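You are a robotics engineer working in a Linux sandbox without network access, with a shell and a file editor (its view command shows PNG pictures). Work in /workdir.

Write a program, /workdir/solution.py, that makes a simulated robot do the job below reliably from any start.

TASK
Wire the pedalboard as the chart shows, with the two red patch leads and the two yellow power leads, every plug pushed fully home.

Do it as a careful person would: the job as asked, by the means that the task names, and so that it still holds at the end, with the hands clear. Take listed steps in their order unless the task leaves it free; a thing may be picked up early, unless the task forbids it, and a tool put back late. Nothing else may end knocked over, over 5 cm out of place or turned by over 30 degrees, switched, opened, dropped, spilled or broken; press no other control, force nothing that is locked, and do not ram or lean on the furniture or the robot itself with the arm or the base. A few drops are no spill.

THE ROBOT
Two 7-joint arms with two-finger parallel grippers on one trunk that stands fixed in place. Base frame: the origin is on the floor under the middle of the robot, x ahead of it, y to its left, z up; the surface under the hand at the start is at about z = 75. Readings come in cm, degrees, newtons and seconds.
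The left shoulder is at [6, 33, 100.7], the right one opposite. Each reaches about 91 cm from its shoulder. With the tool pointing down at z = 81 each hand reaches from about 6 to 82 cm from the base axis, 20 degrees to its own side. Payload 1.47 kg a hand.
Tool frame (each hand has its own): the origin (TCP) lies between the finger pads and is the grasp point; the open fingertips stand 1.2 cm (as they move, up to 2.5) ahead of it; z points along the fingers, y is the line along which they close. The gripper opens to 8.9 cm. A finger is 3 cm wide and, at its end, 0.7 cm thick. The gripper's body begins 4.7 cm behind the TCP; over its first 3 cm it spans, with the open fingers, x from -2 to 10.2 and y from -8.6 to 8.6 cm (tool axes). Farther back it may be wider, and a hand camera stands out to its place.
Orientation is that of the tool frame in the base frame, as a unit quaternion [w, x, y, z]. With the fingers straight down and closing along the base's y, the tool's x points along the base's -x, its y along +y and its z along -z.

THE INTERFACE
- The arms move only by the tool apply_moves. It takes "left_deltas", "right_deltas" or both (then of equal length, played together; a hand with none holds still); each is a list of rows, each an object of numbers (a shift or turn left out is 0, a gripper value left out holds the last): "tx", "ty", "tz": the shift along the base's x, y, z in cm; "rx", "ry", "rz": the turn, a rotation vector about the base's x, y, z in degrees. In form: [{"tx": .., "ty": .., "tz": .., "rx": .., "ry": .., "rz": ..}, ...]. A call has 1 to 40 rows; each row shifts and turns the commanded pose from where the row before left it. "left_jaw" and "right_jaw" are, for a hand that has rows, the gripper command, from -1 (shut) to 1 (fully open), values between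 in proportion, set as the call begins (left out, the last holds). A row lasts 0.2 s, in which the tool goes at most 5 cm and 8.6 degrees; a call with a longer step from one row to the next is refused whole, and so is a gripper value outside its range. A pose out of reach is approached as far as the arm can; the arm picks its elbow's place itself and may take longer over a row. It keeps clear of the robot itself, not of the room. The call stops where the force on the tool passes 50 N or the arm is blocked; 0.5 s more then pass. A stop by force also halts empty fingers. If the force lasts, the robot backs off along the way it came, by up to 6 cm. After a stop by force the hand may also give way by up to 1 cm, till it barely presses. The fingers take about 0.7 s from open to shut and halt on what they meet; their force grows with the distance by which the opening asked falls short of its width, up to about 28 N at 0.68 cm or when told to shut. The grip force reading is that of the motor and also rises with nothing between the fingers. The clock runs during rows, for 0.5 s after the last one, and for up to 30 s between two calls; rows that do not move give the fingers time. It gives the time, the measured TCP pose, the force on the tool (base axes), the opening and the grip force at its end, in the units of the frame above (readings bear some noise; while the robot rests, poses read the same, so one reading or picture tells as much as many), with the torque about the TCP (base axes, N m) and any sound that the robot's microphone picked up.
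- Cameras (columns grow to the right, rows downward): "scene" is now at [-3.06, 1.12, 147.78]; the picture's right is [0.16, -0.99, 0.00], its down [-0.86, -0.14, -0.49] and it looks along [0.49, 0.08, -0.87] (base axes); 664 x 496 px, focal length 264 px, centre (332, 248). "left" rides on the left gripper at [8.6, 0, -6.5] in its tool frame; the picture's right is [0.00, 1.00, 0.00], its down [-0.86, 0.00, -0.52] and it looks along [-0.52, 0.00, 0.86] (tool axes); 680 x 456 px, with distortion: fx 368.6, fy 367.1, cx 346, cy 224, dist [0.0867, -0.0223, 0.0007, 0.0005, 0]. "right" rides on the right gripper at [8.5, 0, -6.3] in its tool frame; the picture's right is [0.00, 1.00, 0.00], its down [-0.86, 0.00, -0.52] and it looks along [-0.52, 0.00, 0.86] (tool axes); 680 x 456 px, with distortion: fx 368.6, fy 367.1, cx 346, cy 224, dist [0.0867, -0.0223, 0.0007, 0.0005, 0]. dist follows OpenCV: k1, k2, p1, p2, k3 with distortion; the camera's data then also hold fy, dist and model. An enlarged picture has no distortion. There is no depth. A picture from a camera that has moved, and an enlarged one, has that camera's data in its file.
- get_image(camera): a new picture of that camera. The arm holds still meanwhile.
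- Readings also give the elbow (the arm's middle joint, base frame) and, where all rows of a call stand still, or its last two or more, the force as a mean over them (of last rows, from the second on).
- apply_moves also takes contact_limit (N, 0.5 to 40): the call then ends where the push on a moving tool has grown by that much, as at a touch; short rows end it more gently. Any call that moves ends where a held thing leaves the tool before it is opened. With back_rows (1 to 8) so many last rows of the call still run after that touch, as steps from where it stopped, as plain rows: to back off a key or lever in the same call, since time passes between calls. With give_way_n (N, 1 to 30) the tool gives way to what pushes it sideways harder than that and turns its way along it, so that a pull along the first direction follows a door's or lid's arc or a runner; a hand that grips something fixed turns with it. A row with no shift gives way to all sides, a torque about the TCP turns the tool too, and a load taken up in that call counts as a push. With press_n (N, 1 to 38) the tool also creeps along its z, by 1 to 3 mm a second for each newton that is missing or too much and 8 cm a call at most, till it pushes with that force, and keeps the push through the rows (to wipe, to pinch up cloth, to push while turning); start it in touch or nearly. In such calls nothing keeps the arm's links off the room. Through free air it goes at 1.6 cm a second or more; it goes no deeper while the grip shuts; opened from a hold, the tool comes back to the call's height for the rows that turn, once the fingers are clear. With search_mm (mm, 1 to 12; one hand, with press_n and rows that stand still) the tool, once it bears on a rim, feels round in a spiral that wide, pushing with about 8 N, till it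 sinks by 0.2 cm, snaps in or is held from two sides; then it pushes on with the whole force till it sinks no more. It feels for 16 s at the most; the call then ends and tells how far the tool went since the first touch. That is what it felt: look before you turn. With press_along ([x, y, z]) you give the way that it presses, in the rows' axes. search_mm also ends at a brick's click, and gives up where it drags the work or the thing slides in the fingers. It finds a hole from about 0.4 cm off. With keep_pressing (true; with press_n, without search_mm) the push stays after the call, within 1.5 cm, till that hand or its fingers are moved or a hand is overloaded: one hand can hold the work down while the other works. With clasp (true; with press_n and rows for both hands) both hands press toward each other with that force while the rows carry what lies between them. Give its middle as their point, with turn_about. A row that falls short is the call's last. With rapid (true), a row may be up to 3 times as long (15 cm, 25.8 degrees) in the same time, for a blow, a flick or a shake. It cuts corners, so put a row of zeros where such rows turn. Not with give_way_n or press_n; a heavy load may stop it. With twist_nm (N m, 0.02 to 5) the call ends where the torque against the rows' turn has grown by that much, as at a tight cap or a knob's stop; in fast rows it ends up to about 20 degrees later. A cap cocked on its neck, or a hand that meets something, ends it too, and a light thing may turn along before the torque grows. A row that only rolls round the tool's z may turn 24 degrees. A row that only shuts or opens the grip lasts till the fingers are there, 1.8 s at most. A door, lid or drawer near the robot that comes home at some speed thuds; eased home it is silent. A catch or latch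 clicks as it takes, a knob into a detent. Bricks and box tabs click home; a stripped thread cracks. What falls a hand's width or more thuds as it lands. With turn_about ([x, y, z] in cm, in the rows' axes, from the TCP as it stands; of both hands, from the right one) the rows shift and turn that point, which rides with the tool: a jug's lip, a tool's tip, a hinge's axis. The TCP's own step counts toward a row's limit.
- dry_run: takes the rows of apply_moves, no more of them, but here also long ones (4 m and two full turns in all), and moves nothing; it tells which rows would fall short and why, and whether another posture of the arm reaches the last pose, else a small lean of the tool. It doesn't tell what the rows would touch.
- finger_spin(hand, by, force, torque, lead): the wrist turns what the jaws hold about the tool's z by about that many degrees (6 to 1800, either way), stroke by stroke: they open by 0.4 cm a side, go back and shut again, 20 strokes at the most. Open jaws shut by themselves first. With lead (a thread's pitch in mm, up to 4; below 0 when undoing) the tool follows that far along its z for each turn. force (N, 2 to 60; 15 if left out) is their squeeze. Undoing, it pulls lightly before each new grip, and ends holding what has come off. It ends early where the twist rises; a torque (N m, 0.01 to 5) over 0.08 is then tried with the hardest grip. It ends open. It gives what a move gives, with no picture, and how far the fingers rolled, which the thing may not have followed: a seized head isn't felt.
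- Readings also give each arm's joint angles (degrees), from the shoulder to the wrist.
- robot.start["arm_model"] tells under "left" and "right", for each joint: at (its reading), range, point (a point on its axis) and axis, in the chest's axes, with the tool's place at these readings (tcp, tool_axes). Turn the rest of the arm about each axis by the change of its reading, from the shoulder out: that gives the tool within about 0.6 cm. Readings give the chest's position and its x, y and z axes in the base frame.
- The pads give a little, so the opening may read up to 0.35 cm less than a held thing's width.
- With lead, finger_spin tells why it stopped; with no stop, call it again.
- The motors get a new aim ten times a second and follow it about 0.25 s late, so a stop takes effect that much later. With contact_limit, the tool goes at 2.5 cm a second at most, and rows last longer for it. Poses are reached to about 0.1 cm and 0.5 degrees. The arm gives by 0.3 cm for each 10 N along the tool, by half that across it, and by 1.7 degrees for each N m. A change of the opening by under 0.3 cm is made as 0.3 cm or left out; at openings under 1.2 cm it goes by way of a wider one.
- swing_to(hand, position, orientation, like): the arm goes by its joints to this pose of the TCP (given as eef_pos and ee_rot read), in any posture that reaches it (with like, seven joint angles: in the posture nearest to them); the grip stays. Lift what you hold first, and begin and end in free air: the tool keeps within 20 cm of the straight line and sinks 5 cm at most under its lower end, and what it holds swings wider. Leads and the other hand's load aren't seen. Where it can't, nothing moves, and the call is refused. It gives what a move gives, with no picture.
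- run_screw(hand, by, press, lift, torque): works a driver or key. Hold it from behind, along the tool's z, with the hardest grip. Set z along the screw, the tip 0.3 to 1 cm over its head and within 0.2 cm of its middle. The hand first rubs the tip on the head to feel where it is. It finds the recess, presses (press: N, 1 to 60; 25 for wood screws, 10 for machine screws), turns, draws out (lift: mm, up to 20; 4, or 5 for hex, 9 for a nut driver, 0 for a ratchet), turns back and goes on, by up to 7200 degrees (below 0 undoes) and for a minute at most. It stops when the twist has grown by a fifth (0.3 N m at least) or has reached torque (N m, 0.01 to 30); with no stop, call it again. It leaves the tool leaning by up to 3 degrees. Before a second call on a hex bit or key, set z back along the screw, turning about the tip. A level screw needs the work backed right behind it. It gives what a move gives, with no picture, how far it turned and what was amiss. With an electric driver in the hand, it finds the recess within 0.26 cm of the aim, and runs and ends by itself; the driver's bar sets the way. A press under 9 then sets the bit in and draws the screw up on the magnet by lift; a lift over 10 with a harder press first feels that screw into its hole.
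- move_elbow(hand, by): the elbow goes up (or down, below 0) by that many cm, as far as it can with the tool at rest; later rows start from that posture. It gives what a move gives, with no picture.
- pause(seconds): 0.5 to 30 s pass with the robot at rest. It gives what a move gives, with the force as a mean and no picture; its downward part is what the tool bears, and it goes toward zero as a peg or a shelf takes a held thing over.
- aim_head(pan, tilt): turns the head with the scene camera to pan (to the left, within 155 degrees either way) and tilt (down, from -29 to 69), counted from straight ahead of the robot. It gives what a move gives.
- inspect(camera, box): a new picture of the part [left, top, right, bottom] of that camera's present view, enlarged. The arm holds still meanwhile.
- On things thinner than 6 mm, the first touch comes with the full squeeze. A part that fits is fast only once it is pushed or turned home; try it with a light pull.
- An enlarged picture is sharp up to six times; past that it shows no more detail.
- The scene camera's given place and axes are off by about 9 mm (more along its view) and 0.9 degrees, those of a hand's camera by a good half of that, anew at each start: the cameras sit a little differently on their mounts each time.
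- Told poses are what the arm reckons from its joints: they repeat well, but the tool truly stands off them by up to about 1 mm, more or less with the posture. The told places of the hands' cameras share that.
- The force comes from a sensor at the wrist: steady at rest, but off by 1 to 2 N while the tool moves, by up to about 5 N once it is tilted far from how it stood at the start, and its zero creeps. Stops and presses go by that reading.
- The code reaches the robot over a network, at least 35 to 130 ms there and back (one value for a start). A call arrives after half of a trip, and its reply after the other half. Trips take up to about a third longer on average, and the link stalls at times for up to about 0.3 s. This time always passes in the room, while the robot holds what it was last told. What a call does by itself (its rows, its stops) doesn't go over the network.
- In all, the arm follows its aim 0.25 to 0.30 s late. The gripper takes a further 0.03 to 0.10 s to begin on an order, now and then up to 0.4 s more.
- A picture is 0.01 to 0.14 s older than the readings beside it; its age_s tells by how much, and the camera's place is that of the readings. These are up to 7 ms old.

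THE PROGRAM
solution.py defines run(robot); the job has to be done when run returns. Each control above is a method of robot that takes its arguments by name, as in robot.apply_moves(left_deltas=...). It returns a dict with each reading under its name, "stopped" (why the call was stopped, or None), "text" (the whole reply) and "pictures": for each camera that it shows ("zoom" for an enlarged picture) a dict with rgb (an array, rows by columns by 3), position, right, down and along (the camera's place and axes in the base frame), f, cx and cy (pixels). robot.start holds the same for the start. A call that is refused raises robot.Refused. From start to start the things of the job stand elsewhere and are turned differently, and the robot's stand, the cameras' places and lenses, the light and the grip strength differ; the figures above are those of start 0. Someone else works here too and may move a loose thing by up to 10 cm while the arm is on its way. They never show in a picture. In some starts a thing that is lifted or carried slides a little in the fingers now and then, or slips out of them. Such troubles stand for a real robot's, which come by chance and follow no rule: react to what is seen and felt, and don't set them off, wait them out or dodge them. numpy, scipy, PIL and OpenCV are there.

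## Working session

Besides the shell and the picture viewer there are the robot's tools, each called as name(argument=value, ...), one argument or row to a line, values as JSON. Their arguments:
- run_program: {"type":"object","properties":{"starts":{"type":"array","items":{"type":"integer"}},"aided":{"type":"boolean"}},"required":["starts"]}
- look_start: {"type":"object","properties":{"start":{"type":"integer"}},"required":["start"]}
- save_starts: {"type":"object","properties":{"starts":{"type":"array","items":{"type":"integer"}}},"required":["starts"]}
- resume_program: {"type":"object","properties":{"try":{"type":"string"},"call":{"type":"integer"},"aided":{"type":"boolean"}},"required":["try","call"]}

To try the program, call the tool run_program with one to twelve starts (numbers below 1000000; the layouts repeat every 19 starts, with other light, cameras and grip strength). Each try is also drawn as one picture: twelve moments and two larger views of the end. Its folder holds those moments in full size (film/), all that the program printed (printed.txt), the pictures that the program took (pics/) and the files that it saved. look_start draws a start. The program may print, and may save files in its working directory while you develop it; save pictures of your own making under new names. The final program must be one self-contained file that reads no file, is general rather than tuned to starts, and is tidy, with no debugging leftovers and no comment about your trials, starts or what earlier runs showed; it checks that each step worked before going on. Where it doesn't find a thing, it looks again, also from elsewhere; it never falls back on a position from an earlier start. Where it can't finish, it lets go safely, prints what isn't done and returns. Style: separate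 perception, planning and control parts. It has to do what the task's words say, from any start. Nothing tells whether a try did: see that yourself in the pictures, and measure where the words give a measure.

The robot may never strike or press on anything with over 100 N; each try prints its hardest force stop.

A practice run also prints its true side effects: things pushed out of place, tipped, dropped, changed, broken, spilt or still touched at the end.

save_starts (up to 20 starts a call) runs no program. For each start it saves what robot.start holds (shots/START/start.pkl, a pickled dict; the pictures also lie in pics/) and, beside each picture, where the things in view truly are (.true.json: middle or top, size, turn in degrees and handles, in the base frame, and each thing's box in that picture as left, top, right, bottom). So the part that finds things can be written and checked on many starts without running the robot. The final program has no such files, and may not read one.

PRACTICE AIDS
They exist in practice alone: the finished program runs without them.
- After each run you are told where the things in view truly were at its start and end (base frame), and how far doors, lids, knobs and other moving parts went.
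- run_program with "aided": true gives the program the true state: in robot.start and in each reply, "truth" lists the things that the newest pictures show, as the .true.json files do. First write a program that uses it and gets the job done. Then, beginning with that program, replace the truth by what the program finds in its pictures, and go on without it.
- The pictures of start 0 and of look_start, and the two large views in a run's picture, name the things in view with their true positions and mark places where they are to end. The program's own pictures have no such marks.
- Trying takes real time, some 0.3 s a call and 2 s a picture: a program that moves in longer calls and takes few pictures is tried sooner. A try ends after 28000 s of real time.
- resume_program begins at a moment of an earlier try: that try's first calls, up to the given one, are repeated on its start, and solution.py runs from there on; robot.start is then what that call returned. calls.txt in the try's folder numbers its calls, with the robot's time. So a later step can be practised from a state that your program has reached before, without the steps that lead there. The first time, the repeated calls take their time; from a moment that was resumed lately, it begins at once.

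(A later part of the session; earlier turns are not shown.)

```bash
cd /workdir && cat src/f_control.py && cat w/debug.py
```

```text
# ======================================================================================
# Control: the arms, the cameras and the steps of the job
# ======================================================================================

MOST_STEPS = 26           # the job takes eight where nothing is in the way


class Trouble(Exception):
    """A step didn't go as planned; the job goes on from a fresh look at the table."""


class Arms:
    """Moves the two hands and keeps their last readings."""

    def __init__(self, robot):
        self.robot = robot
        self.reading = robot.start
        self.rest = {}

    def pose(self, hand):
        w, x, y, z = self.reading[f"{hand}_ee_rot"]
        turn = Rotation.from_quat([x, y, z, w]) * Rotation.from_euler("x", 180, degrees=True)
        yaw, lean, tilt = turn.as_euler("ZXY", degrees=True)
        return Pose(np.array(self.reading[f"{hand}_eef_pos"], float),
                    EASY_YAW[hand] + wrap(yaw - EASY_YAW[hand]), -tilt, lean)

    def force(self, hand):
        return np.array(self.reading[f"{hand}_contact_force"], float)

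    def width(self, hand):
        return self.reading[f"{hand}_gripper_width"]

    def rows(self, hand, poses, shift, turn):
        """Rows from where the hand is through the poses, each within `shift` and `turn`."""
        def numbers(pose):
            return np.r_[pose.position, pose.yaw, pose.tilt, pose.lean]

        rows, last = [], self.pose(hand)
        for goal in poses:
            start, change = numbers(last), numbers(goal) - numbers(last)
            count = int(max(np.linalg.norm(change[:3]) / shift, abs(change[3:]).sum() / turn)) + 1
            for k in range(1, count + 1):
                values = start + change * k / count
                pose = Pose(values[:3], *values[3:])
                spin = Rotation.from_matrix(pose.axes @ last.axes.T).as_rotvec(degrees=True)
                rows.append(self.row(pose.position - last.position, spin))
                last = pose
        return rows

    @staticmethod
    def row(shift=(0, 0, 0), spin=(0, 0, 0)):
        return dict(zip(("tx", "ty", "tz", "rx", "ry", "rz"), map(float, np.r_[shift, spin])))

    def play(self, hand, rows, width=None, **options):
        """Run rows; a stop on the way is trouble."""
        if width is not None:
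            options[f"{hand}_jaw"] = float(np.clip(2 * width / 8.9 - 1, -1, 1))
        for first in range(0, len(rows), 40):
            options[f"{hand}_deltas"] = rows[first:first + 40]
            self.reading = self.robot.apply_moves(**options)
            if self.reading["stopped"]:
                raise Trouble(f"{hand} hand: {self.reading['stopped']}")

    def move(self, hand, *poses, speed=20.0, **options):
        self.play(hand, self.rows(hand, poses, speed / 5, 8.0) + [self.row()], **options)

    def settle(self, hand, pose, **options):
        """Go to a pose and work off what the arm falls short of it."""
        for _ in range(4):
            self.move(hand, pose, speed=10.0, **options)
            now = self.pose(hand)
            miss = np.linalg.norm(now.position - pose.position)
            if miss < 0.07 and abs(now.yaw - pose.yaw) < 0.7:
                return
        if miss > 0.3:
            raise Trouble(f"{hand} hand doesn't reach its place")

    def carry(self, hand, *poses):
        """Move slowly, stopping at a tug, and check that the fingers still hold what they held."""
        width = self.width(hand)
        self.move(hand, *poses, speed=10.0, contact_limit=8)
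        if self.width(hand) < 0.7 * width:
            raise Trouble(f"the {hand} hand has lost its hold")

    def search(self, hand, direction):
        """Feel round for a hole with the tip of what the hand holds."""
        self.reading = self.robot.apply_moves(
            **{f"{hand}_deltas": [self.row()] * 2}, press_n=9, search_mm=8,
            press_along=[float(c) for c in direction])

    def set_fingers(self, hand, width):
        self.play(hand, [self.row()] * 3, width=width)

    def reaches(self, hand, poses):
        rows = self.rows(hand, poses, 20.0, 60.0)
        try:
            return "every row is in reach" in self.robot.dry_run(**{f"{hand}_deltas": rows})["text"]
        except self.robot.Refused:
            return False

    def park(self, hand):
        """Take an empty hand up and out of the head's view, the arm always in the same posture."""
        now = self.pose(hand)
        if np.linalg.norm(now.position - PARKED[hand].position) > 1:
            self.move(hand, now.at_height(max(now.position[2], TABLE_Z + 18)), PARKED[hand])
        rest = self.rest.setdefault(hand, self.reading)
        if np.linalg.norm(np.subtract(self.reading[f"{hand}_elbow"], rest[f"{hand}_elbow"])) > 10:
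            self.reading = self.robot.swing_to(
                hand=hand, position=list(rest[f"{hand}_eef_pos"]),
                orientation=list(rest[f"{hand}_ee_rot"]), like=list(rest[f"{hand}_joint angles"]))


class Eyes:
    """Takes the pictures and keeps what they have shown of the board and the cameras' mounts."""

    def __init__(self, arms):
        self.arms, self.robot = arms, arms.robot
        self.mounts = {camera: np.zeros(6) for camera in HANDS + ("scene",)}
        self.head = self.board = None

    def look(self, camera):
        picture = self.robot.get_image(camera=camera)["pictures"][camera]
        view = View(picture, self.mounts[camera])
        if camera == "scene":
            self.head = view
        return view

    def zoom(self, camera, box):
        return View(self.robot.inspect(camera=camera, box=box)["pictures"]["zoom"],
                    self.mounts[camera])

    def zoom_on(self, u_range, v_range, h_range):
        corners = self.board.at(*np.meshgrid(u_range, v_range, h_range))
        return self.zoom("scene", self.head.box(corners))

    def seek_board(self):
        """Find the board roughly, turning the head where it isn't in view."""
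        for aim in (None, None, (0, 55), (25, 55), (-25, 55), (0, 42), (0, 66)):
            if aim:
                self.arms.reading = self.robot.aim_head(pan=aim[0], tilt=aim[1])
            self.board = find_board(self.look("scene"))
            if self.board:
                return
        raise Trouble("the pedalboard isn't in view")

    def front_pictures(self):
        return [self.zoom_on((-7, 9), v_range, (4, 8)).picture for v_range in ((-28, 4), (-4, 28))]

    def read_chart(self):
        for u_range, v_range in (((-36, -20), (-30, 30)), ((-46, -12), (-42, 42))):
            links = read_chart(self.zoom_on(u_range, v_range, (2, 27)).rgb)
            if links:
                return links
        raise Trouble("the chart can't be read")

    def calibrate(self):
        """Measure the board with both hands' cameras, and all three mounts against it."""
        no_mount, hand_play = np.zeros(6), (0.6, 0.6, 1.0, 0.6, 0.6, 0.6)
        before = self.front_pictures()
        board = fit_sockets(before, self.board, no_mount, (3, 3, 0, 3), (0, 0, 1.5, 0, 0, 1),
                            (7, 0.6)).board
        pictures, fits = {}, {}
        for hand in HANDS:
            pictures[hand] = []
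            for number in range(6):
                self.arms.move(hand, calibration_pose(board, hand, number))
                pictures[hand].append(self.look(hand).picture)
                if number == 0:
                    board = fit_sockets(pictures[hand], board, no_mount, (3, 3, 0, 3), no_mount,
                                        (7,)).board
            self.arms.park(hand)
            fits[hand] = fit_sockets(pictures[hand], board, no_mount, (3, 3, 0.5, 3), hand_play,
                                     (4, 0.5))
        left, right = fits["left"].board, fits["right"].board
        if min(fit.support for fit in fits.values()) < 18 or left.moved_from(right) > 0.7:
            raise Trouble("the hands' cameras don't agree on the sockets")
        board = Board(*np.mean([[b.x, b.y, b.table, b.yaw] for b in (left, right)], axis=0))
        scene = fit_sockets(before + self.front_pictures(), board, no_mount, np.zeros(4),
                            (0.6, 0.6, 1.2, 0.9, 0.9, 0.9), (7, 0.5))
        if scene.support < 16:
            raise Trouble("the board has moved while it was measured")
        for hand in HANDS:
            self.mounts[hand] = fit_sockets(pictures[hand], board, fits[hand].mount,
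                                            (0.02, 0.02, 0.02, 0.05), hand_play, (0.6,)).mount
        self.board, self.mounts["scene"] = board, scene.mount
        self.look("scene")

    def track_board(self, views, slacks=(0.6,)):
        """Bring the board's pose up to date; False where too few sockets show near their places."""
        fit = fit_sockets([view.picture for view in views], self.board, self.mounts["scene"],
                          (0.3, 0.3, 0, 0.5), np.zeros(6), slacks)
        if fit.support >= 2 and fit.board.moved_from(self.board) > 0.06:
            self.board = fit.board
        return fit.support >= 2

    def relocate_board(self, pictures):
        """Bring the board's pose up to date, however far it has gone, and give `pictures()`."""
        views = pictures()
        if not self.track_board(views):
            table = self.board.table
            self.seek_board()
            self.board = replace(self.board, table=table)
            views = pictures()
            if not self.track_board(views, (1.0, 0.6)) and not self.track_board(views, (4, 0.6)):
                raise Trouble("the sockets aren't in view")
        return views

    def survey(self, known):
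        views = self.relocate_board(
            lambda: [self.zoom_on((-1, 30), (v - 15, v + 15), (0, 6)) for v in (0, 24, -24)])
        return survey_table(views, self.board, known)

    def lens(self, hand):
        """The geometry of a hand's camera where it stands now."""
        pose = self.arms.pose(hand)
        right, down, along = CAMERA_AXES @ pose.axes.T
        return View(dict(self.robot.start["pictures"][hand], right=right, down=down, along=along,
                         position=pose.position + pose.axes @ CAMERA), self.mounts[hand])

    def held_plug(self, hand, expected, socket):
        """How a plug lies in the fingers before its socket, as the other hand's camera sees it."""
        pose, board = self.arms.pose(hand), self.board
        plug, hole = pose.place(expected), board.socket(socket)
        around = [plug.tip + plug.axis, plug.at(-2.4), plug.neck + UP, plug.neck - UP,
                  hole + UP + board.inward, hole - UP - board.inward]
        view = self.zoom(OTHER[hand], self.lens(OTHER[hand]).box(np.array(around)))
        pixel = find_sockets(view, board, 0.5).get(socket)
        if pixel is None:
            if not self.track_board([View(p, self.mounts["scene"]) for p in self.front_pictures()]):
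                raise Trouble("the board isn't where it was seen")
            pixel = view.project(hole)
        seen, strength = held_plug(view, pixel - view.project(hole), pose, expected)
        return seen if strength > 0.25 else expected


class Job:
    """Surveys the table, picks the next step and carries it out, till the wiring is done."""

    def __init__(self, robot):
        self.arms = Arms(robot)
        self.eyes = Eyes(self.arms)
        self.troubles = (Trouble, robot.Refused)
        self.links = None
        self.known = []          # the leads as last seen or handled
        self.taken = []          # the steps so far
        self.snapped = set()     # the sockets whose plugs snapped home or had a second push

    def prepare(self):
        self.park()
        self.eyes.seek_board()
        links = self.eyes.read_chart()
        self.eyes.calibrate()
        self.links = links

    def park(self):
        for hand in sorted(HANDS, key=lambda hand: -self.arms.pose(hand).position[2]):
            with suppress(*self.troubles):
                self.arms.park(hand)

    def come_down(self, hand, pose):
        """Lower open fingers to a pose; a touch just above it is the table."""
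        arms = self.arms
        arms.move(hand, pose.shifted(7.0 * UP))
        arms.settle(hand, pose.shifted(2.0 * UP), contact_limit=8)
        try:
            arms.move(hand, pose.shifted(0.5 * UP), pose, speed=2.0, contact_limit=6)
        except Trouble:
            if arms.pose(hand).position[2] > pose.position[2] + 0.15:
                raise
            arms.move(hand, arms.pose(hand).shifted(0.08 * UP))

    def take(self, step):
        """Shut the fingers on a step's plug or cable; give the plug's pose in the tool's frame."""
        arms, board, plug = self.arms, self.eyes.board, step.plug
        hand, pose = step.grasp.hand, step.grasp.pose
        arms.move(hand, hover_pose(board, pose), width=step.grasp.opening)
        if plug and not plug.socket:
            seen = close_look(self.eyes.look(hand), board, plug)
            if not seen and not any(old.plug and same_plug(old.plug, plug) for old in self.taken):
                raise Trouble("the plug isn't where it was seen")
            plug = seen or plug
            turn = wrap(2 * (yaw_of(plug.axis) - pose.yaw)) / 2
            pose = Pose(np.r_[grip_point(plug)[:2], pose.position[2]], pose.yaw + turn)
        self.come_down(hand, pose)
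        held = plug and plug_in_hand(plug, arms.pose(hand))
        arms.set_fingers(hand, 0.0)
        radius = step.lead.kind.radius if plug else step.lead.kind.cable_radius
        if abs(arms.width(hand) - 2 * radius) > (0.15 if plug else 0.25):
            raise Trouble(f"the fingers shut to {arms.width(hand)} cm")
        return held

    def depth(self, hand, held, socket):
        """How far the tip of the held plug is inside a socket."""
        board = self.eyes.board
        return (self.arms.pose(hand).place(held).tip - board.socket(socket)) @ board.inward

    def push_home(self, hand, held, socket):
        """Feed a plug in, giving way to side loads; False where it doesn't get in."""
        arms, kind, inward = self.arms, held.kind, self.eyes.board.inward
        deepest = min(kind.shaft + 0.5, abs(held.tip[0]) - FINGER_HALF_WIDTH - 0.05)
        arms.play(hand, [arms.row()] * 2)
        zero, searched = arms.force(hand), False
        for _ in range(50):
            load, depth = arms.force(hand) - zero, self.depth(hand, held, socket)
            push = -load @ inward
            if "snap" in arms.reading["text"]:
                self.snapped.add(socket)
            if socket in self.snapped or push > 24 or depth > deepest:
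                break
            if push > 7 and depth < 0.3:
                if searched:
                    break
                searched = True
                arms.search(hand, inward)
                continue
            feed = 0.15 if push > 12 or (push > 3 and depth < 0.4) else 0.3
            arms.play(hand, [arms.row(feed * inward + 0.04 * (load + push * inward))])
        arms.play(hand, [arms.row(0.04 * (arms.force(hand) - zero))])
        return socket in self.snapped or (depth > 0.6 * kind.shaft and push < 24)

    def unplug(self, hand, held, socket):
        """Draw a plug out of its socket, giving up where the board follows it."""
        arms, inward = self.arms, self.eyes.board.inward
        zero = arms.force(hand)
        self.snapped.discard(socket)
        for _ in range(30):
            load, depth = arms.force(hand) - zero, self.depth(hand, held, socket)
            pull = load @ inward
            if depth < -0.5:
                break
            if pull > 28 or (pull > 9 and depth < held.kind.shaft - 1.2):
                arms.play(hand, [arms.row(0.06 * load)])
                raise Trouble(f"the plug doesn't come out of {socket}")
            arms.play(hand, [arms.row(-0.3 * inward + 0.04 * (load - pull * inward))])
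        self.known = [lead for lead in self.known if socket not in lead.sockets]
        arms.carry(hand, arms.pose(hand).shifted(-(STAND_OFF + depth) * inward))

    def plug_in(self, hand, held, socket):
        """From before a socket: see how the plug lies in the fingers, aim it and push it home."""
        arms, eyes = self.arms, self.eyes
        with suppress(Trouble):
            arms.move(OTHER[hand], watching_pose(eyes.board, OTHER[hand], socket))
        for _ in range(3):
            held = eyes.held_plug(hand, held, socket)
            if abs(held.axis[2]) > 0.4 or abs(held.tip[0]) < FINGER_HALF_WIDTH + 0.7 * held.kind.shaft:
                raise Trouble("the plug has slid too far in the fingers")
            before, near = (aimed_pose(eyes.board, socket, held, arms.pose(hand).yaw, distance)
                            for distance in (STAND_OFF, 0.6))
            arms.settle(hand, near, contact_limit=6)
            if self.push_home(hand, held, socket):
                return
            arms.move(hand, before, speed=4.0)
        raise Trouble(f"the plug doesn't go into {socket}")

    def put_back(self, step):
        """Lay a plug that is still held where it was taken, or before its socket."""
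        arms, board, hand = self.arms, self.eyes.board, step.grasp.hand
        now, place = arms.pose(hand), step.grasp.pose
        if step.plug.socket:
            place = grasp_pose(board.at(16.0, SOCKETS[step.plug.socket][0]), place.yaw, board.table)
        if arms.width(hand) > step.plug.kind.radius:
            back = now.shifted(-board.inward * max(0.0, 8.0 - board.local(now.position)[0]))
            height = max(now.position[2], board.table + HOVER_HEIGHT)
            with suppress(Trouble):
                arms.carry(hand, back, back.at_height(height), hover_pose(board, place),
                           place.shifted(0.3 * UP))

    def let_go(self, hand):
        """Open the fingers and draw them up gently, out of the cables."""
        arms = self.arms
        for opening, rise in ((max(arms.width(hand), 1.0) + 1.0, 3.5), (4.5, 6.0)):
            with suppress(*self.troubles):
                arms.set_fingers(hand, opening)
                arms.move(hand, arms.pose(hand).shifted(rise * UP), contact_limit=8)

    def carry_out(self, step):
        hand, socket = step.grasp.hand, step.socket
        held = self.take(step)
        if not socket:
            self.arms.carry(hand, *step.way)
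            return
        if not step.way:
            self.snapped.discard(socket)
            self.push_home(hand, held, socket)
            self.snapped.add(socket)
            return
        if step.plug.socket:
            self.unplug(hand, held, step.plug.socket)
        try:
            self.arms.carry(hand, *step.way)
            self.plug_in(hand, held, socket)
        except self.troubles:
            self.put_back(step)
            raise
        others = [plug for plug in step.lead.plugs if plug.socket and plug is not step.plug]
        self.known = [lead for lead in self.known if lead is not step.lead]
        self.known.append(Lead(held.kind, others + [plug_in_socket(self.eyes.board, socket)], None))

    def unseated(self, survey):
        """The sockets whose plugs stand out, or neither snapped nor show that they are home."""
        return [name for name, by in survey.proud.items()
                if (by is not None and by > 0.35)
                or (name not in self.snapped and (by is None or by > 0.15))]

    def advance(self):
        """Look at the table and take one step; give what was then still to be done."""
        survey = self.eyes.survey(self.known)
        self.known = survey.leads
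        unseated = self.unseated(survey)
        undone = [f"no lead joins {a} and {b}" for a, b in open_links(survey, self.links)]
        undone += [f"the plug in {name} isn't fully home" for name in unseated]
        if not undone:
            return undone
        for step in next_steps(survey, self.links, unseated, self.taken)[:40]:
            hand, pose = step.grasp.hand, step.grasp.pose
            if self.arms.reaches(hand, [hover_pose(survey.board, pose), pose] + step.way):
                with suppress(*self.troubles):
                    self.carry_out(step)
                self.taken.append(step)
                self.let_go(hand)
                break
        return undone

    def work(self):
        undone = ["the board and its chart weren't made out"]
        for _ in range(MOST_STEPS):
            with suppress(*self.troubles):
                if not self.links:
                    self.prepare()
                undone = self.advance()
            self.park()
            if not undone:
                break
        return undone


def run(robot):
    for item in Job(robot).work():
        print("Not done:", item)


# ---------------- practice-only logging ----------------
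import pickle as _pk, time as _time
np.set_printoptions(precision=2, suppress=True, linewidth=220)
_log = open("log.txt", "w"); _S = {"n": 0, "h": 0, "t0": _time.time()}
def L(*a): print(*a, file=_log, flush=True)
def _enc(p):
    p = dict(p); p["rgb"] = cv2.imencode(".png", p["rgb"])[1]; return p
def _wrap(owner, name, after=None, before=None):
    f = getattr(owner, name) if owner else globals()[name]
    def g(*a, **k):
        if before: before(*a, **k)
        r = f(*a, **k)
        if after: after(r, *a, **k)
        return r
    setattr(owner, name, g) if owner else globals().__setitem__(name, g)
def _loc(p): return _S["job"].eyes.board.local(p)
def _pl(p): return p.socket or "(%.1f,%.1f,%d)" % (*_loc(p.neck)[:2], wrap(yaw_of(p.axis) - _S["job"].eyes.board.yaw))
def _survey(s, views, board, known):
    _S["n"] += 1; _S["survey"] = s
    t = s.table; im = np.zeros(t.points.shape, np.float32); best = np.zeros(t.points.shape[:2])
    for v in views:
        m = v.margin(t.points); c = v.sample(t.points); c *= 95 / max(np.median(c[m > 0]), 60); im[m > best] = c[m > best]; best = np.maximum(best, m)
    im = np.ascontiguousarray(np.clip(im, 0, 255).astype(np.uint8)[:, ::-1])
    def px(P):
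        c = t.cells(P); return np.stack([im.shape[1] - 1 - c[..., 1], c[..., 0]], -1).round().astype(np.int32)
    for k, l in enumerate(s.leads):
        col = [(0, 255, 255), (255, 255, 255), (0, 120, 255), (255, 0, 255), (0, 255, 0), (0, 0, 0)][k % 6]
        for q in px(l.cable)[::2]: cv2.circle(im, tuple(map(int, q)), 1, col, -1)
        for p in l.plugs: cv2.line(im, tuple(map(int, px(p.neck))), tuple(map(int, px(p.tip))), col, 1)
    cv2.putText(im, "%d" % _S["n"], (5, 30), 0, 1, (255, 255, 255), 2)
    cv2.imwrite("sv%02d.jpg" % _S["n"], im[:, :, ::-1])
    _pk.dump(dict(pics=[_enc(v.picture) for v in views], mount=_S["job"].eyes.mounts["scene"], board=(board.x, board.y, board.table, board.yaw),
                  known=[[(p.kind.colour, p.neck, p.axis, p.socket) for p in l.plugs] for l in known], truth=_S.get("truth")), open("sv%02d.pkl" % _S["n"], "wb"))
    L("SURVEY", _S["n"], "call", _S["calls"], "t", _S["job"].arms.reading["t"], "board %.2f %.2f %.2f" % (board.x, board.y, board.yaw), [l.kind.colour[0] + ":" + "-".join(map(_pl, l.plugs)) for l in s.leads],
      {k: v if v is None else round(float(v), 2) for k, v in s.proud.items()})
_wrap(None, "survey_table", _survey)
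def _uv(p): return "(%.1f,%.1f)" % tuple(_loc(p)[:2])
def _step(self, st):
    g = st.grasp; b = self.eyes.board
    L("STEP", st.lead.kind.colour[0], (_pl(st.plug) if st.plug else "cable" + _uv(g.pose.position)) + ("^" if 2.8 < g.pose.position[2] - b.table < 4 else ""), "->", st.socket or _uv(st.way[-1].position),
      "@" + _uv(st.spot) if st.spot is not None else "", "RESEAT" if not st.way else "", g.hand, "%d->%d c%.1f" % (g.pose.yaw, (st.way or [g.pose])[-1].yaw, st.cost))
_wrap(Job, "carry_out", before=_step)
def _inhand(pose, e, T):
    T = [t for t in T or [] if t["name"].endswith("plug")]
    if not T: return None, ""
    w = pose.place(e); c = (w.tip + w.tail) / 2; best = min(T, key=lambda t: np.linalg.norm(c - t["centre"]))
    return best, "truth-prior %s tilt %s yaw %.0f" % ((np.array(best["centre"]) - c) @ pose.axes, best.get("tilt"), wrap(best["yaw"] + 90 - yaw_of(w.axis)))
def _held(r, view, offset, pose, e):
    _S["h"] += 1; eyes = _S["job"].eyes; best, tr = _inhand(pose, r[0], _S.get("truth")); b = eyes.board; hand = _S["held"][0]
    _S["held"] = (hand, r[0])
    L("  held", _S["h"], "s %.2f dtip" % r[1], (r[0].tip - e.tip)[::2] * [np.sign(e.axis[0]), -1], "pitch %.1f" % np.degrees(np.arcsin(-r[0].axis[2])), "off", offset.round(), "w", eyes.arms.width(hand), tr)
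    _pk.dump(dict(hand=hand, side=_enc(view.picture), mounts=eyes.mounts, offset=offset, board=(b.x, b.y, b.table, b.yaw),
                  pose=(pose.position, pose.yaw, pose.tilt, pose.lean), e=(e.kind.colour, e.neck, e.axis), truth=best), open("held%02d.pkl" % _S["h"], "wb"))
_wrap(None, "held_plug", _held)
def _close(r, view, board, plug): L("  close", r and _pl(r))
_wrap(None, "close_look", _close)
def _pre_push(self, hand, held, socket): _S["push"] = (hand, held, socket, self.arms.force(hand), [])
def _post_push(r, self, hand, held, socket):
    tr = _S.pop("push")[-1]
    L("  push", r, socket in self.snapped, "n", len(tr), "peak %.1f" % max(x[3] for x in tr), "end(u,v,h)", np.array(tr[-1][:3]), "|", " ".join("%.2f:%.0f/%.0f" % (-x[0], x[3], x[4]) for x in tr if x[3] > 2 or x[4] > 2))
_wrap(Job, "push_home", _post_push, _pre_push)
def _post_pull(r, self, hand, held, socket):
    L("  pull", " ".join("%.2f:%.0f/%.0f" % (-x[0], x[3], x[4]) for x in _S.pop("push")[-1]))
_wrap(Job, "unplug", _post_pull, _pre_push)
_wrap(Arms, "park", lambda r, self, hand: L("    park", hand, self.reading[hand + "_elbow"], self.reading[hand + "_joint angles"]))
class _Spy:
    def __init__(s, r): s.r = r; s.start = r.start; s.Refused = r.Refused; _S["calls"] = 0
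    def __getattr__(s, name):
        def call(**k):
            _S["calls"] += 1
            try: r = getattr(s.r, name)(**k)
            except s.Refused as e: L("  REFUSED", name, str(e)[:200]); raise
            if name == "swing_to": L("  swing", k["hand"])
            if r.get("truth") and r.get("pictures"): _S["truth"] = r["truth"]
            extra = [l for l in r["text"].split("\n") if not l.startswith(("t:", "left", "right", "chest", "head"))]
            if name == "apply_moves" and _S.get("held", (0, 0))[1]:
                hand, e = _S["held"]; a = _S["job"].arms; a.reading = r
                if "push" not in _S: L("    carry", _S["calls"], _inhand(a.pose(hand), e, r.get("truth"))[1], a.width(hand))
            if name == "dry_run":
                if "every row" not in r["text"]: L("  dry:", r["text"][:200].replace("\n", " "))
            elif name == "apply_moves":
                if extra and extra != ["heard: snap"]: L("  [%d]" % _S["calls"], extra)
                if "push" in _S:
                    hand, held, socket, f0, tr = _S["push"]; a = _S["job"].arms; a.reading = r; b = _S["job"].eyes.board
                    f = a.force(hand) - f0; tip = b.local(a.pose(hand).place(held).tip) - b.local(b.socket(socket)); pu = -f @ b.inward
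                    tr.append((*tip, pu, np.linalg.norm(f + pu * b.inward)))
            return r
        return call
_wrap(Job, "take", lambda r, self, st: _S.__setitem__("held", (st.grasp.hand, r)))
_wrap(Job, "let_go", before=lambda *a: (_S.pop("held", None), "push" in _S and L("  trace", " ".join("%.2f:%.0f/%.0f" % (-x[0], x[3], x[4]) for x in _S.pop("push")[-1]))))
_wrap(Job, "__init__", lambda r, self, robot: _S.__setitem__("job", self))
_wrap(Trouble, "__init__", before=lambda self, *a: L("  TROUBLE", _S["calls"], *a))
_wrap(Eyes, "calibrate", lambda r, self: L("CAL", *self.mounts.values()))
_run = run
def run(robot):
    _run(_Spy(robot)); L("END real %.0f s" % (_time.time() - _S["t0"]))
MOST_STEPS = 17
```

```bash
cd /workdir && sed -n 150,262p src/e_plan.py
```

```text
def lead_chain(lead):
    """Points along a whole lead, from tip to tip, with their radii."""
    kind = lead.kind
    along = np.arange(-kind.boot, kind.barrel + kind.shaft, 0.4)
    radii = np.where((along < 0) | (along > kind.barrel), kind.shaft_radius, kind.radius)
    ends = [np.c_[plug.at(along), radii] for plug in lead.plugs]
    cable = np.c_[lead.cable, np.full(len(lead.cable), kind.cable_radius)]
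    return np.concatenate([end[::-1] for end in ends[:1]] + [cable] + ends[1:])


def clutter(survey, without=None, near=None, spare=0.0):
    """Points on all leads, with their radii; left out are a lead, or its part round a point.

    The height of a cable in the air isn't seen, so it counts twice along the line of sight.
    """
    parts, table = [np.zeros((0, 4))], survey.board.table
    for lead in survey.leads:
        chain = lead_chain(lead)
        if lead is without:
            if near is None:
                continue
            run = np.r_[0, np.cumsum(gap(chain[1:], chain[:-1]))]
            nearest = np.linalg.norm(chain[:, :3] - near, axis=1).argmin()
            chain = chain[abs(run - run[nearest]) > spare]
        aloft = chain[(chain[:, 2] > table + 0.4) & (chain[:, 3] < 0.25)]
        higher = np.minimum(aloft[:, 2:3] + 3, table + SOCKET_HEIGHT)
        parts += [chain, np.c_[survey.view.onto(aloft[:, :3], higher), aloft[:, 3]]]
    return np.concatenate(parts)


def loose_plugs(survey, without):
    """The middles of the plugs that lie on the table, but for those of one lead."""
    return np.reshape([grip_point(plug) for lead in survey.leads if lead is not without
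                       for plug in lead.plugs if not plug.socket], (-1, 3))


def nearest_gap(places, things):
    return np.min(gap(places[..., None, :], things), axis=-1, initial=9.0)


def finger_room(things, point, yaw, opening, tips):
    """Least distance between things and the patch that the fingers come down on and sweep."""
    things = things[things[:, 2] + things[:, 3] > tips]
    offsets = things[:, :3] - point
    along = abs(offsets @ heading(yaw)) - FINGER_HALF_WIDTH
    across = abs(offsets @ heading(yaw + 90)) - opening / 2 - FINGER_THICKNESS
    outside = np.hypot(np.maximum(along, 0), np.maximum(across, 0))
    return np.min(outside + np.minimum(np.maximum(along, across), 0) - things[:, 3], initial=5.0)


def ground_cost(survey, things, places):
    """What it costs to have a plug lie at each of these places: 0 in the clear."""
    u, v, _ = survey.board.local(places).T
    room, brink = nearest_gap(places, things), survey.table.look_up(survey.table.inland, places)
    return (8 * ramp(room, 5.0, 1.5) + ramp(room, 9.0, 5.0) + 8 * ramp(brink, 5.0, 2.0)
            + ramp(u, 13, 9) + 12 * ramp(u, 8, 4) + 12 * ramp(abs(v), 27, 33))


def open_ground(survey, things):
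    """Places before the board, and the cost of having a plug at each."""
    places = survey.board.at(*(grid.ravel() for grid in np.mgrid[10:25.0, -26:26.0]))
    return places, ground_cost(survey, things, places)


# ---- grasps ----

def table_grasps(survey, lead, plug, point, yaw):
    """The ways to put the fingers round a plug or a cable that lies on the table along `yaw`.

    In a tight place a finger comes down close beside it, and may roll a neighbour aside a little.
    """
    radius = lead.kind.radius if plug else 0.25
    things = clutter(survey, lead, point, lead.kind.shaft + GRIP_SETBACK + 0.5 if plug else 2.4)
    things, fits = things[gap(things, point) < 5], []
    heights = (LOW_TIPS, min(HIGH_TIPS, radius - 0.11)) if plug else (LOW_TIPS,)
    for height, left, right in itertools.product(heights, (0.7, 0.4, 0.15), (0.7, 0.4, 0.15)):
        middle = point + (left - right) / 2 * heading(yaw + 90)
        tips, opening = survey.board.table + height, 2 * radius + left + right
        room = finger_room(things, middle, yaw, opening, tips)
        cost = (2 * ramp(room, 1.0, 0.2) + 6 * ramp(room, 0.2, -0.2) + 2 * (height > LOW_TIPS)
                + ramp(np.array([left, right]), 0.7, 0.15) ** 2 @ (1.5, 1.5))
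        fits += [(cost, middle, tips, opening)] * bool(room > -0.2)
    if not fits:
        return []
    cost, middle, tips, opening = min(fits, key=lambda fit: fit[0])
    grasps = []
    for hand in HANDS:
        for turn in wrist_yaws(hand, yaw):
            pose = grasp_pose(middle, turn, tips)
            margin, effort = board_clearance(survey, pose), strain(hand, pose)
            if margin > 0.4 and effort < 1.3:
                extra = 2 * ramp(margin, 1.5, 0.4) + 3 * effort ** 2
                grasps.append(Grasp(lead, plug, hand, pose, opening, cost + extra))
    return grasps


def plug_grasps(survey, lead, plug):
    """The ways to take a plug by its barrel, on the table or in its socket."""
    kind, point, yaw = plug.kind, grip_point(plug), yaw_of(plug.axis)
    if not plug.socket:
        return table_grasps(survey, lead, plug, point, yaw)
    things = clutter(survey, lead, point, kind.shaft + GRIP_SETBACK + 0.5)
    tips, opening = point[2] - kind.radius - 0.2, 2 * kind.radius + 1.0
    cost = 6 * ramp(finger_room(things, point, yaw, opening, tips), 0.3, -0.5)
    poses = [(hand, grasp_pose(point, turn, tips))
             for hand in HANDS for turn in wrist_yaws(hand, yaw)]
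    return [Grasp(lead, plug, hand, pose, opening, cost + 3 * strain(hand, pose) ** 2)
            for hand, pose in poses if strain(hand, pose) < 1.3]


def cable_grasps(survey, lead, plug):
    """The ways to take a lead by its cable, just behind a plug."""
```

```bash
cd /workdir && cat src/d_leads.py
```

```text
# ======================================================================================
# Perception: plugs and cables
# ======================================================================================

def ramp(value, none, full):
    return np.clip((value - none) / (full - none), 0, 1)


class TableMap:
    """The table as seen from above in some views, laid out on a grid in the board's frame.

    Its layers tell for each cell how surely it shows red cable, yellow cable, anything else that
    stands out from the top (`solid`), and whether the bare top lies there or round about (`top`).
    """

    def __init__(self, views, board, u_range, v_range, step):
        self.board, self.step = board, step
        self.corner = np.array([u_range[0], v_range[0]])
        u, v = np.arange(*u_range, step), np.arange(*v_range, step)
        self.points = board.at(u[:, None], v[None, :], 0.45)
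        self.layers = {name: np.zeros(self.points.shape[:2], np.float32)
                       for name in ("red", "yellow", "solid", "top", "seen")}
        best = np.full(self.points.shape[:2], 2.0)
        for view in views:
            margin = view.margin(self.points)
            better = margin > best
            if better.sum() > 100:
                best[better] = margin[better]
                for name, layer in self._classify(view.sample(self.points), margin > 0).items():
                    self.layers[name][better] = layer[better]

    def _classify(self, rgb, seen):
        small = cv2.resize(rgb, None, fx=self.step / 0.3, fy=self.step / 0.3,
                           interpolation=cv2.INTER_AREA)
        ground = cv2.resize(cv2.medianBlur(small.astype(np.uint8), 23), rgb.shape[1::-1])
        clear = int(np.clip((4.0 - self.corner[0]) / self.step, 0, len(ground) - 1))
        ground = ground.astype(np.float32)[np.maximum(np.arange(len(ground)), clear)]
        usual = np.median(rgb[seen], axis=0)
        floor = 0.12 * max(usual.mean(), 50)
        r, g, b = np.moveaxis(np.log(cv2.GaussianBlur(rgb, (0, 0), 0.6) + floor)
                              - np.log(ground + floor), -1, 0)
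        red = ramp(r - g, 0.3, 0.6) * ramp(r, -0.6, -0.3) * ramp(g - b, 0.6, 0.3)
        yellow = ramp(g - b, 0.3, 0.6) * ramp(g, -0.45, -0.15) * ramp(r - g, 0.35, 0.15)
        contrast = np.maximum(abs(r + g + b) / 3 / 0.42, (b - r) / 0.26)
        solid = ramp(contrast, 0.5, 1.0) * (1 - np.maximum(red, yellow))
        top = ground.mean(-1) > 0.45 * usual.mean()
        return {"red": red, "yellow": yellow, "solid": solid, "top": top, "seen": seen}

    @cached_property
    def inland(self):
        """For each cell, how far it lies from the table's front edge."""
        off = (self.layers["top"] < 0.5) & (self.board.local(self.points)[..., 0] > 12)
        off[-1] = True
        return ndimage.distance_transform_edt(~off) * self.step

    def cells(self, points):
        return (self.board.local(points)[..., :2] - self.corner) / self.step

    def look_up(self, layer, points):
        """The values of a layer, given as an array or by name, at points; 0 off the map."""
        layer = self.layers[layer] if isinstance(layer, str) else layer
        return ndimage.map_coordinates(layer, np.moveaxis(self.cells(points), -1, 0), order=0)


def patch(along, across):
    """Sample places on both sides of a plug's axis, as (along, across) from its neck."""
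    return np.array([(a, sign * c) for a in along for c in across for sign in (1, -1)])


def plug_match(table, kind, necks, yaws):
    """How well the map shows a plug (0 to 1) for each pair of a neck and a yaw."""
    forward, sideways = heading(yaws)[:, None], heading(yaws + 90)[:, None]

    def share(layer, places):
        points = necks[:, None] + places[:, :1] * forward + places[:, 1:] * sideways
        return table.look_up(layer, points).mean(1)

    front, tip = kind.barrel, kind.barrel + kind.shaft
    barrel, shaft = np.linspace(0.3, front - 0.25, 7), np.linspace(front + 0.2, tip - 0.15, 5)
    boot = share(kind.colour, patch((-1.1, -0.8, -0.5, -0.2), (0.1,))) ** 0.5
    boot *= share(kind.colour, patch((-0.45, -0.3, -0.15), (0.72 * kind.boot_radius,)))
    body = share("solid", patch(barrel, (0.2 * kind.radius, 0.65 * kind.radius)))
    pin = share("solid", patch(shaft, (0.05, 0.18)))
    spill = share(kind.colour, patch((0.12, 0.3), (0.1, 0.3)))
    flanks = share("solid", np.r_[patch(barrel, (kind.radius + 0.25,)), patch(shaft, (0.6,)),
                                  patch((tip + 0.4, tip + 0.8), (0.0, 0.3))])
    return boot * body ** 0.7 * (0.6 + 0.4 * pin) * (1 - 0.7 * spill) * (1 - 0.7 * flanks)


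def find_plugs(table, kind, eye):
    """The plugs that lie on the map with their scores, best first; `eye` is the camera's place."""
    stride = max(1, round(0.16 / table.step))
    coloured = table.layers[kind.colour] > 0.5
    reach = round(0.3 / table.step)
    ends = (ndimage.binary_dilation(coloured, iterations=stride)
            & (ndimage.uniform_filter(table.layers["solid"], 2 * reach + 1) > 0.2))
    necks = table.points[::stride, ::stride][ends[::stride, ::stride]]
    turns = np.arange(0.0, 360.0, 10.0)
    necks, yaws = np.repeat(necks, len(turns), axis=0), np.tile(turns, len(necks))
    scores = plug_match(table, kind, necks, yaws)
    fine = np.array(list(itertools.product(*[np.linspace(-1, 1, 9)] * 3)))
    found = []
    while len(found) < 8 and len(scores) and scores.max() > 0.2:
        best = scores.argmax()
        near_necks = necks[best] + fine * [0.24, 0.24, 0]
        near_yaws = yaws[best] + fine[:, 2] * 10
        match = plug_match(table, kind, near_necks, near_yaws)
        weight = np.maximum(match - 0.93 * match.max(), 1e-9)
        neck, yaw = weight @ near_necks / weight.sum(), weight @ near_yaws / weight.sum()
        ray = eye - neck
        neck = neck + ray * (table.board.table + kind.radius - neck[2]) / ray[2]
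        found.append((match.max(), Plug(kind, neck, heading(yaw))))
        scores[(gap(necks, necks[best]) < 0.7)
               | ((gap(necks, necks[best]) < 1.6) & (abs(wrap(yaws - yaw)) < 100)
                  & (abs((necks - necks[best]) @ heading(yaw + 90)) < 0.7))] = 0
    return sorted(found, key=lambda entry: -entry[0])


def follow_cable(table, support, start, yaw, length):
    """Beam search along a cable; for each half centimetre, the places, yaws, costs and parents."""
    turns = np.array([-30.0, -19, -11, -5, 0, 5, 11, 19, 30])
    places, yaws, totals = np.tile(start, (3, 1)), yaw + np.array([-12.0, 0, 12]), np.zeros(3)
    steps = [(places, yaws, totals, None)]
    for _ in range(int(2 * length)):
        parents = np.repeat(np.arange(len(yaws)), len(turns))
        turn = np.tile(turns, len(yaws))
        yaws = yaws[parents] + turn
        places = places[parents] + 0.5 * heading(yaws)
        totals = totals[parents] + 1 - table.look_up(support, places) + (turn / 30) ** 2
        order = np.argsort(totals)
        cell = np.round(np.c_[places[order, :2] / 0.2, yaws[order] % 360 / 10]) @ [1e6, 1e2, 1]
        keep = order[np.sort(np.unique(cell, return_index=True)[1])[:700]]
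        places, yaws, totals = places[keep], yaws[keep], totals[keep]
        steps.append((places, yaws, totals, parents[keep]))
    return steps


def traced_path(steps, step, index):
    path = []
    for places, _, _, parents in steps[step::-1]:
        path.append(places[index])
        index = None if parents is None else parents[index]
    return np.array(path[::-1])


def same_plug(a, b):
    if a.socket or b.socket:
        return a.socket == b.socket
    return a.kind is b.kind and gap(a.neck, b.neck) < 1.0 and a.axis @ b.axis > 0.9


def raised_cable(path, plugs, view, board):
    """A path on the map as a cable in space: it comes down from each socket to the table."""
    along = np.arange(len(path)) / 2
    height = np.full(len(path), 0.2)
    for plug, run in zip(plugs, (along, along[::-1])):
        if plug.socket:
            droop = np.cos(np.pi / 2 * np.minimum(run / 16, 1)) ** 2
            height = np.maximum(height, SOCKET_HEIGHT * droop)
    return view.onto(path, board.table + height[:, None])


def join_plugs(table, view, plugs, known):
    """Sort plugs of one kind into leads by following their cables; `known` are earlier leads."""
    if not plugs:
        return []
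    kind = plugs[0].kind
    own = ndimage.gaussian_filter(table.layers[kind.colour], 0.12 / table.step)
    cover = np.maximum.reduce([table.layers[name] for name in ("red", "yellow", "solid")])
    cover = ndimage.maximum_filter(cover * (table.layers[kind.colour] < 0.2), 3)
    support = np.maximum(np.minimum(own / 0.65, 1), 0.55 * cover)
    level = table.points[0, 0, 2]
    starts = [view.onto(plug.tail, level) for plug in plugs]
    yaws = [yaw_of(start - view.onto(plug.neck, level)) for start, plug in zip(starts, plugs)]
    beams = [follow_cable(table, support, start, yaw, 1.2 * kind.cable)
             for start, yaw in zip(starts, yaws)]
    owners = [next((lead for lead in known if any(same_plug(plug, old) for old in lead.plugs)), None)
              for plug in plugs]

    def route(i, j):
        options = []
        for step, (places, headings, totals, _) in enumerate(beams[i]):
            total = totals + 3 * gap(places, starts[j]) + abs(wrap(headings - yaws[j] + 180)) / 45
            misfit = max(0.0, abs(step / 2 / kind.cable - 0.97) - 0.12)
            options.append((total.min() + 20 * misfit, step, total.argmin()))
        total, step, index = min(options)
        return total, traced_path(beams[i], step, index)

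    def open_route(i):
        step = min(range(int(2 * kind.cable)), key=lambda k: beams[i][k][2][0] - 0.45 * k)
        return traced_path(beams[i], step, 0)

    gains, paths = {}, {}
    for i, j in itertools.combinations(range(len(plugs)), 2):
        (there, path), (back, way_back) = route(i, j), route(j, i)
        paths[i, j] = path if there <= back else way_back[::-1]
        gains[i, j] = 0.7 * kind.cable - min(there, back)
        if owners[i] and owners[i] is owners[j]:
            gains[i, j] += 100 if len(owners[i].sockets) == 2 else 8
        elif any(owner and len(owner.plugs) == 2 for owner in (owners[i], owners[j])):
            gains[i, j] -= 4 if owners[i] and owners[j] else 1
    choices = [()] + [(pair,) for pair in paths] + [
        (a, b) for a, b in itertools.combinations(paths, 2) if not set(a) & set(b)]
    pairs = max(choices, key=lambda choice: sum(gains[pair] for pair in choice))
    groups = [([plugs[i], plugs[j]], paths[i, j]) for i, j in pairs]
    groups += [([plug], open_route(i)) for i, plug in enumerate(plugs)
               if not any(i in pair for pair in pairs)]
    return [Lead(kind, ends, raised_cable(path, ends, view, table.board)) for ends, path in groups]


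def plug_in_socket(board, name, proud=0.0):
    """The plug that sits in a socket and stands out by `proud` more than when fully home."""
    kind = SOCKETS[name][1]
    return Plug(kind, board.socket(name) - (kind.barrel + proud) * board.inward, board.inward, name)


def standing_proud(table, view, name):
    """How far the plug in a socket is short of home, by its boot; None where none shows."""
    kind, level = SOCKETS[name][1], table.points[0, 0, 2]
    step = 0.04
    offsets = np.arange(-1.6, kind.shaft + 1.0, step)
    crest = plug_in_socket(table.board, name).at(-offsets) + UP * kind.boot_radius
    across = heading(table.board.yaw + 90) * np.array([-0.1, 0, 0.1])[:, None, None]
    colour = table.look_up(kind.colour, view.onto(crest + across, level)).mean(0)
    window = int(0.8 / step)
    rise = np.convolve(colour, np.r_[np.ones(window), -np.ones(window)], "same") / window
    rise[:window] = rise[-window:] = 0
    return offsets[rise.argmax()] - step / 2 if rise.max() > 0.6 else None


@dataclass
class Survey:
    """All that one round of pictures shows; `proud` has an entry for each socket with a plug."""
    board: Board
    view: View
    table: TableMap
    leads: list
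    proud: dict


def survey_table(views, board, known):
    """Find every plug, loose or in a socket, and the cables between them."""
    table = TableMap(views, board, (-4.0, 33.0), (-42.0, 42.0), 0.08)
    view = views[0]
    empty = {name for each in views for name in find_sockets(each, board, 0.4)}
    filled = {name for lead in known for name in lead.sockets}
    proud = {name: standing_proud(table, view, name) for name in SOCKETS if name not in empty}
    proud = {name: by for name, by in proud.items() if by is not None or name in filled}
    leads, taken = [], []
    for kind in KINDS:
        plugs = [plug_in_socket(board, name, proud[name] or 0.0)
                 for name in proud if SOCKETS[name][1] is kind]
        taken += [view.onto(plug.at(np.linspace(-2, 3, 11)), board.table) for plug in plugs]
        for score, plug in find_plugs(table, kind, view.position):
            middle = plug.at(kind.barrel / 2)
            if (len(plugs) < 4 and score > 0.5 and board.local(plug.neck)[0] > 1.0
                    and all(gap(points, middle).min() > 0.7 for points in taken)):
                plugs.append(plug)
                taken.append(plug.at(np.linspace(0, kind.barrel + kind.shaft, 13)))
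        leads += join_plugs(table, view, plugs, known)
    return Survey(board, view, table, leads, proud)


def close_look(view, board, plug):
    """The plug as a hand's camera shows it near the place expected, or None."""
    u, v, _ = board.local(plug.at(1.5))
    table = TableMap([view], board, (u - 8, u + 8), (v - 8, v + 8), 0.05)
    near = [seen for score, seen in find_plugs(table, plug.kind, view.position)
            if score > 0.4 and gap(seen.neck, plug.neck) < 1.2 and seen.axis @ plug.axis > 0.93]
    return near[0] if near else None


def plug_outline(kind, necks, axes, eye, nudge=0.0):
    """Points along the edges that a held plug shows from the side, moved along them by `nudge`."""
    necks, axes = necks[:, None], axes[:, None]
    ball = kind.barrel + kind.shaft - kind.shaft_radius
    side = unit(np.cross(axes, necks - eye))
    forward = unit(np.cross(necks + ball * axes - eye, side))

    def flanks(start, end, radii, count):
        share = np.linspace(0, 1, count)[:, None] + nudge
        middle = necks + (start + share * (end - start)) * axes
        radius = radii[0] + share * (radii[1] - radii[0])
        return [middle + radius * side, middle - radius * side]

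    def arc(along, radius, middle, spread, count):
        angle = np.radians(np.linspace(-spread, spread, count))[:, None] + nudge
        return [necks + along * axes + radius * (np.cos(angle) * middle + np.sin(angle) * side)]

    waist = (kind.boot_radius + kind.boot_end) / 2
    return np.concatenate(
        flanks(kind.barrel + 0.3, ball, [kind.shaft_radius] * 2, 10)
        + arc(ball, kind.shaft_radius, forward, 75, 13)
        + flanks(-kind.boot / 2, -kind.boot, (waist, kind.boot_end), 4)
        + arc(-kind.boot, kind.boot_end, np.cross(axes, side), 60, 5)
        + flanks(-kind.boot - 0.1, -kind.boot - 0.6, [kind.cable_radius] * 2, 4), axis=1)


def held_plug(view, offset, pose, expected):
    """Fit the plug in a hand's fingers to a picture from the side, and give the fit's strength.

    Both plugs are in the tool's frame, where the pads leave it free to slide and to pitch.
    `offset` is how far, in pixels, things show from where they are reckoned to be.
    """
    kind, scale = expected.kind, view.focal[0] / np.linalg.norm(pose.position - view.position)
    smooth = cv2.GaussianBlur(np.sqrt(view.rgb.astype(np.float32) + 4), (0, 0), 0.03 * scale)
    gx, gy = (cv2.Sobel(smooth, -1, *order) * scale / 400 for order in ((1, 0), (0, 1)))
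    norm = (gx * gx + gy * gy).sum(-1) ** 0.85 + 0.02
    even, odd = (gx * gx - gy * gy).sum(-1) / norm, (2 * gx * gy).sum(-1) / norm
    lever = kind.barrel - GRIP_SETBACK

    def plugs(changes):
        axes = Rotation.from_euler("y", changes[:, 2:], degrees=True).apply(expected.axis)
        return expected.at(lever) + changes[:, [0, 0, 1]] * [1, 0, 1] - lever * axes, axes

    def strength(changes):
        necks, axes = plugs(changes)
        necks, axes = pose.position + necks @ pose.axes.T, axes @ pose.axes.T
        here, on = (view.project(plug_outline(kind, necks, axes, view.position, nudge)) + offset
                    for nudge in (0.0, 0.02))
        angle = 2 * np.arctan2(on[..., 0] - here[..., 0], here[..., 1] - on[..., 1])
        at = [here[..., 1], here[..., 0]]
        return (ndimage.map_coordinates(even, at, order=1) * np.cos(angle)
                + ndimage.map_coordinates(odd, at, order=1) * np.sin(angle)).mean(1)

    play = np.array([0.6, 0.45, 9.0])
    random = np.random.default_rng(0)
    changes = random.normal(size=(9000, 3)) * play * random.uniform(0.2, 1.3, (9000, 1))
    for shrink in 0.2 * 0.6 ** np.arange(6):
        merit = strength(changes) - 0.03 * np.log1p(((changes / (0.5 * play)) ** 2).sum(1))
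        best = changes[np.argsort(-merit)[:80]]
        changes = np.r_[best, best.repeat(12, axis=0) + random.normal(size=(960, 3)) * play * shrink]
    necks, axes = plugs(best[:1])
    return Plug(kind, necks[0], axes[0]), strength(best[:1])[0]
```

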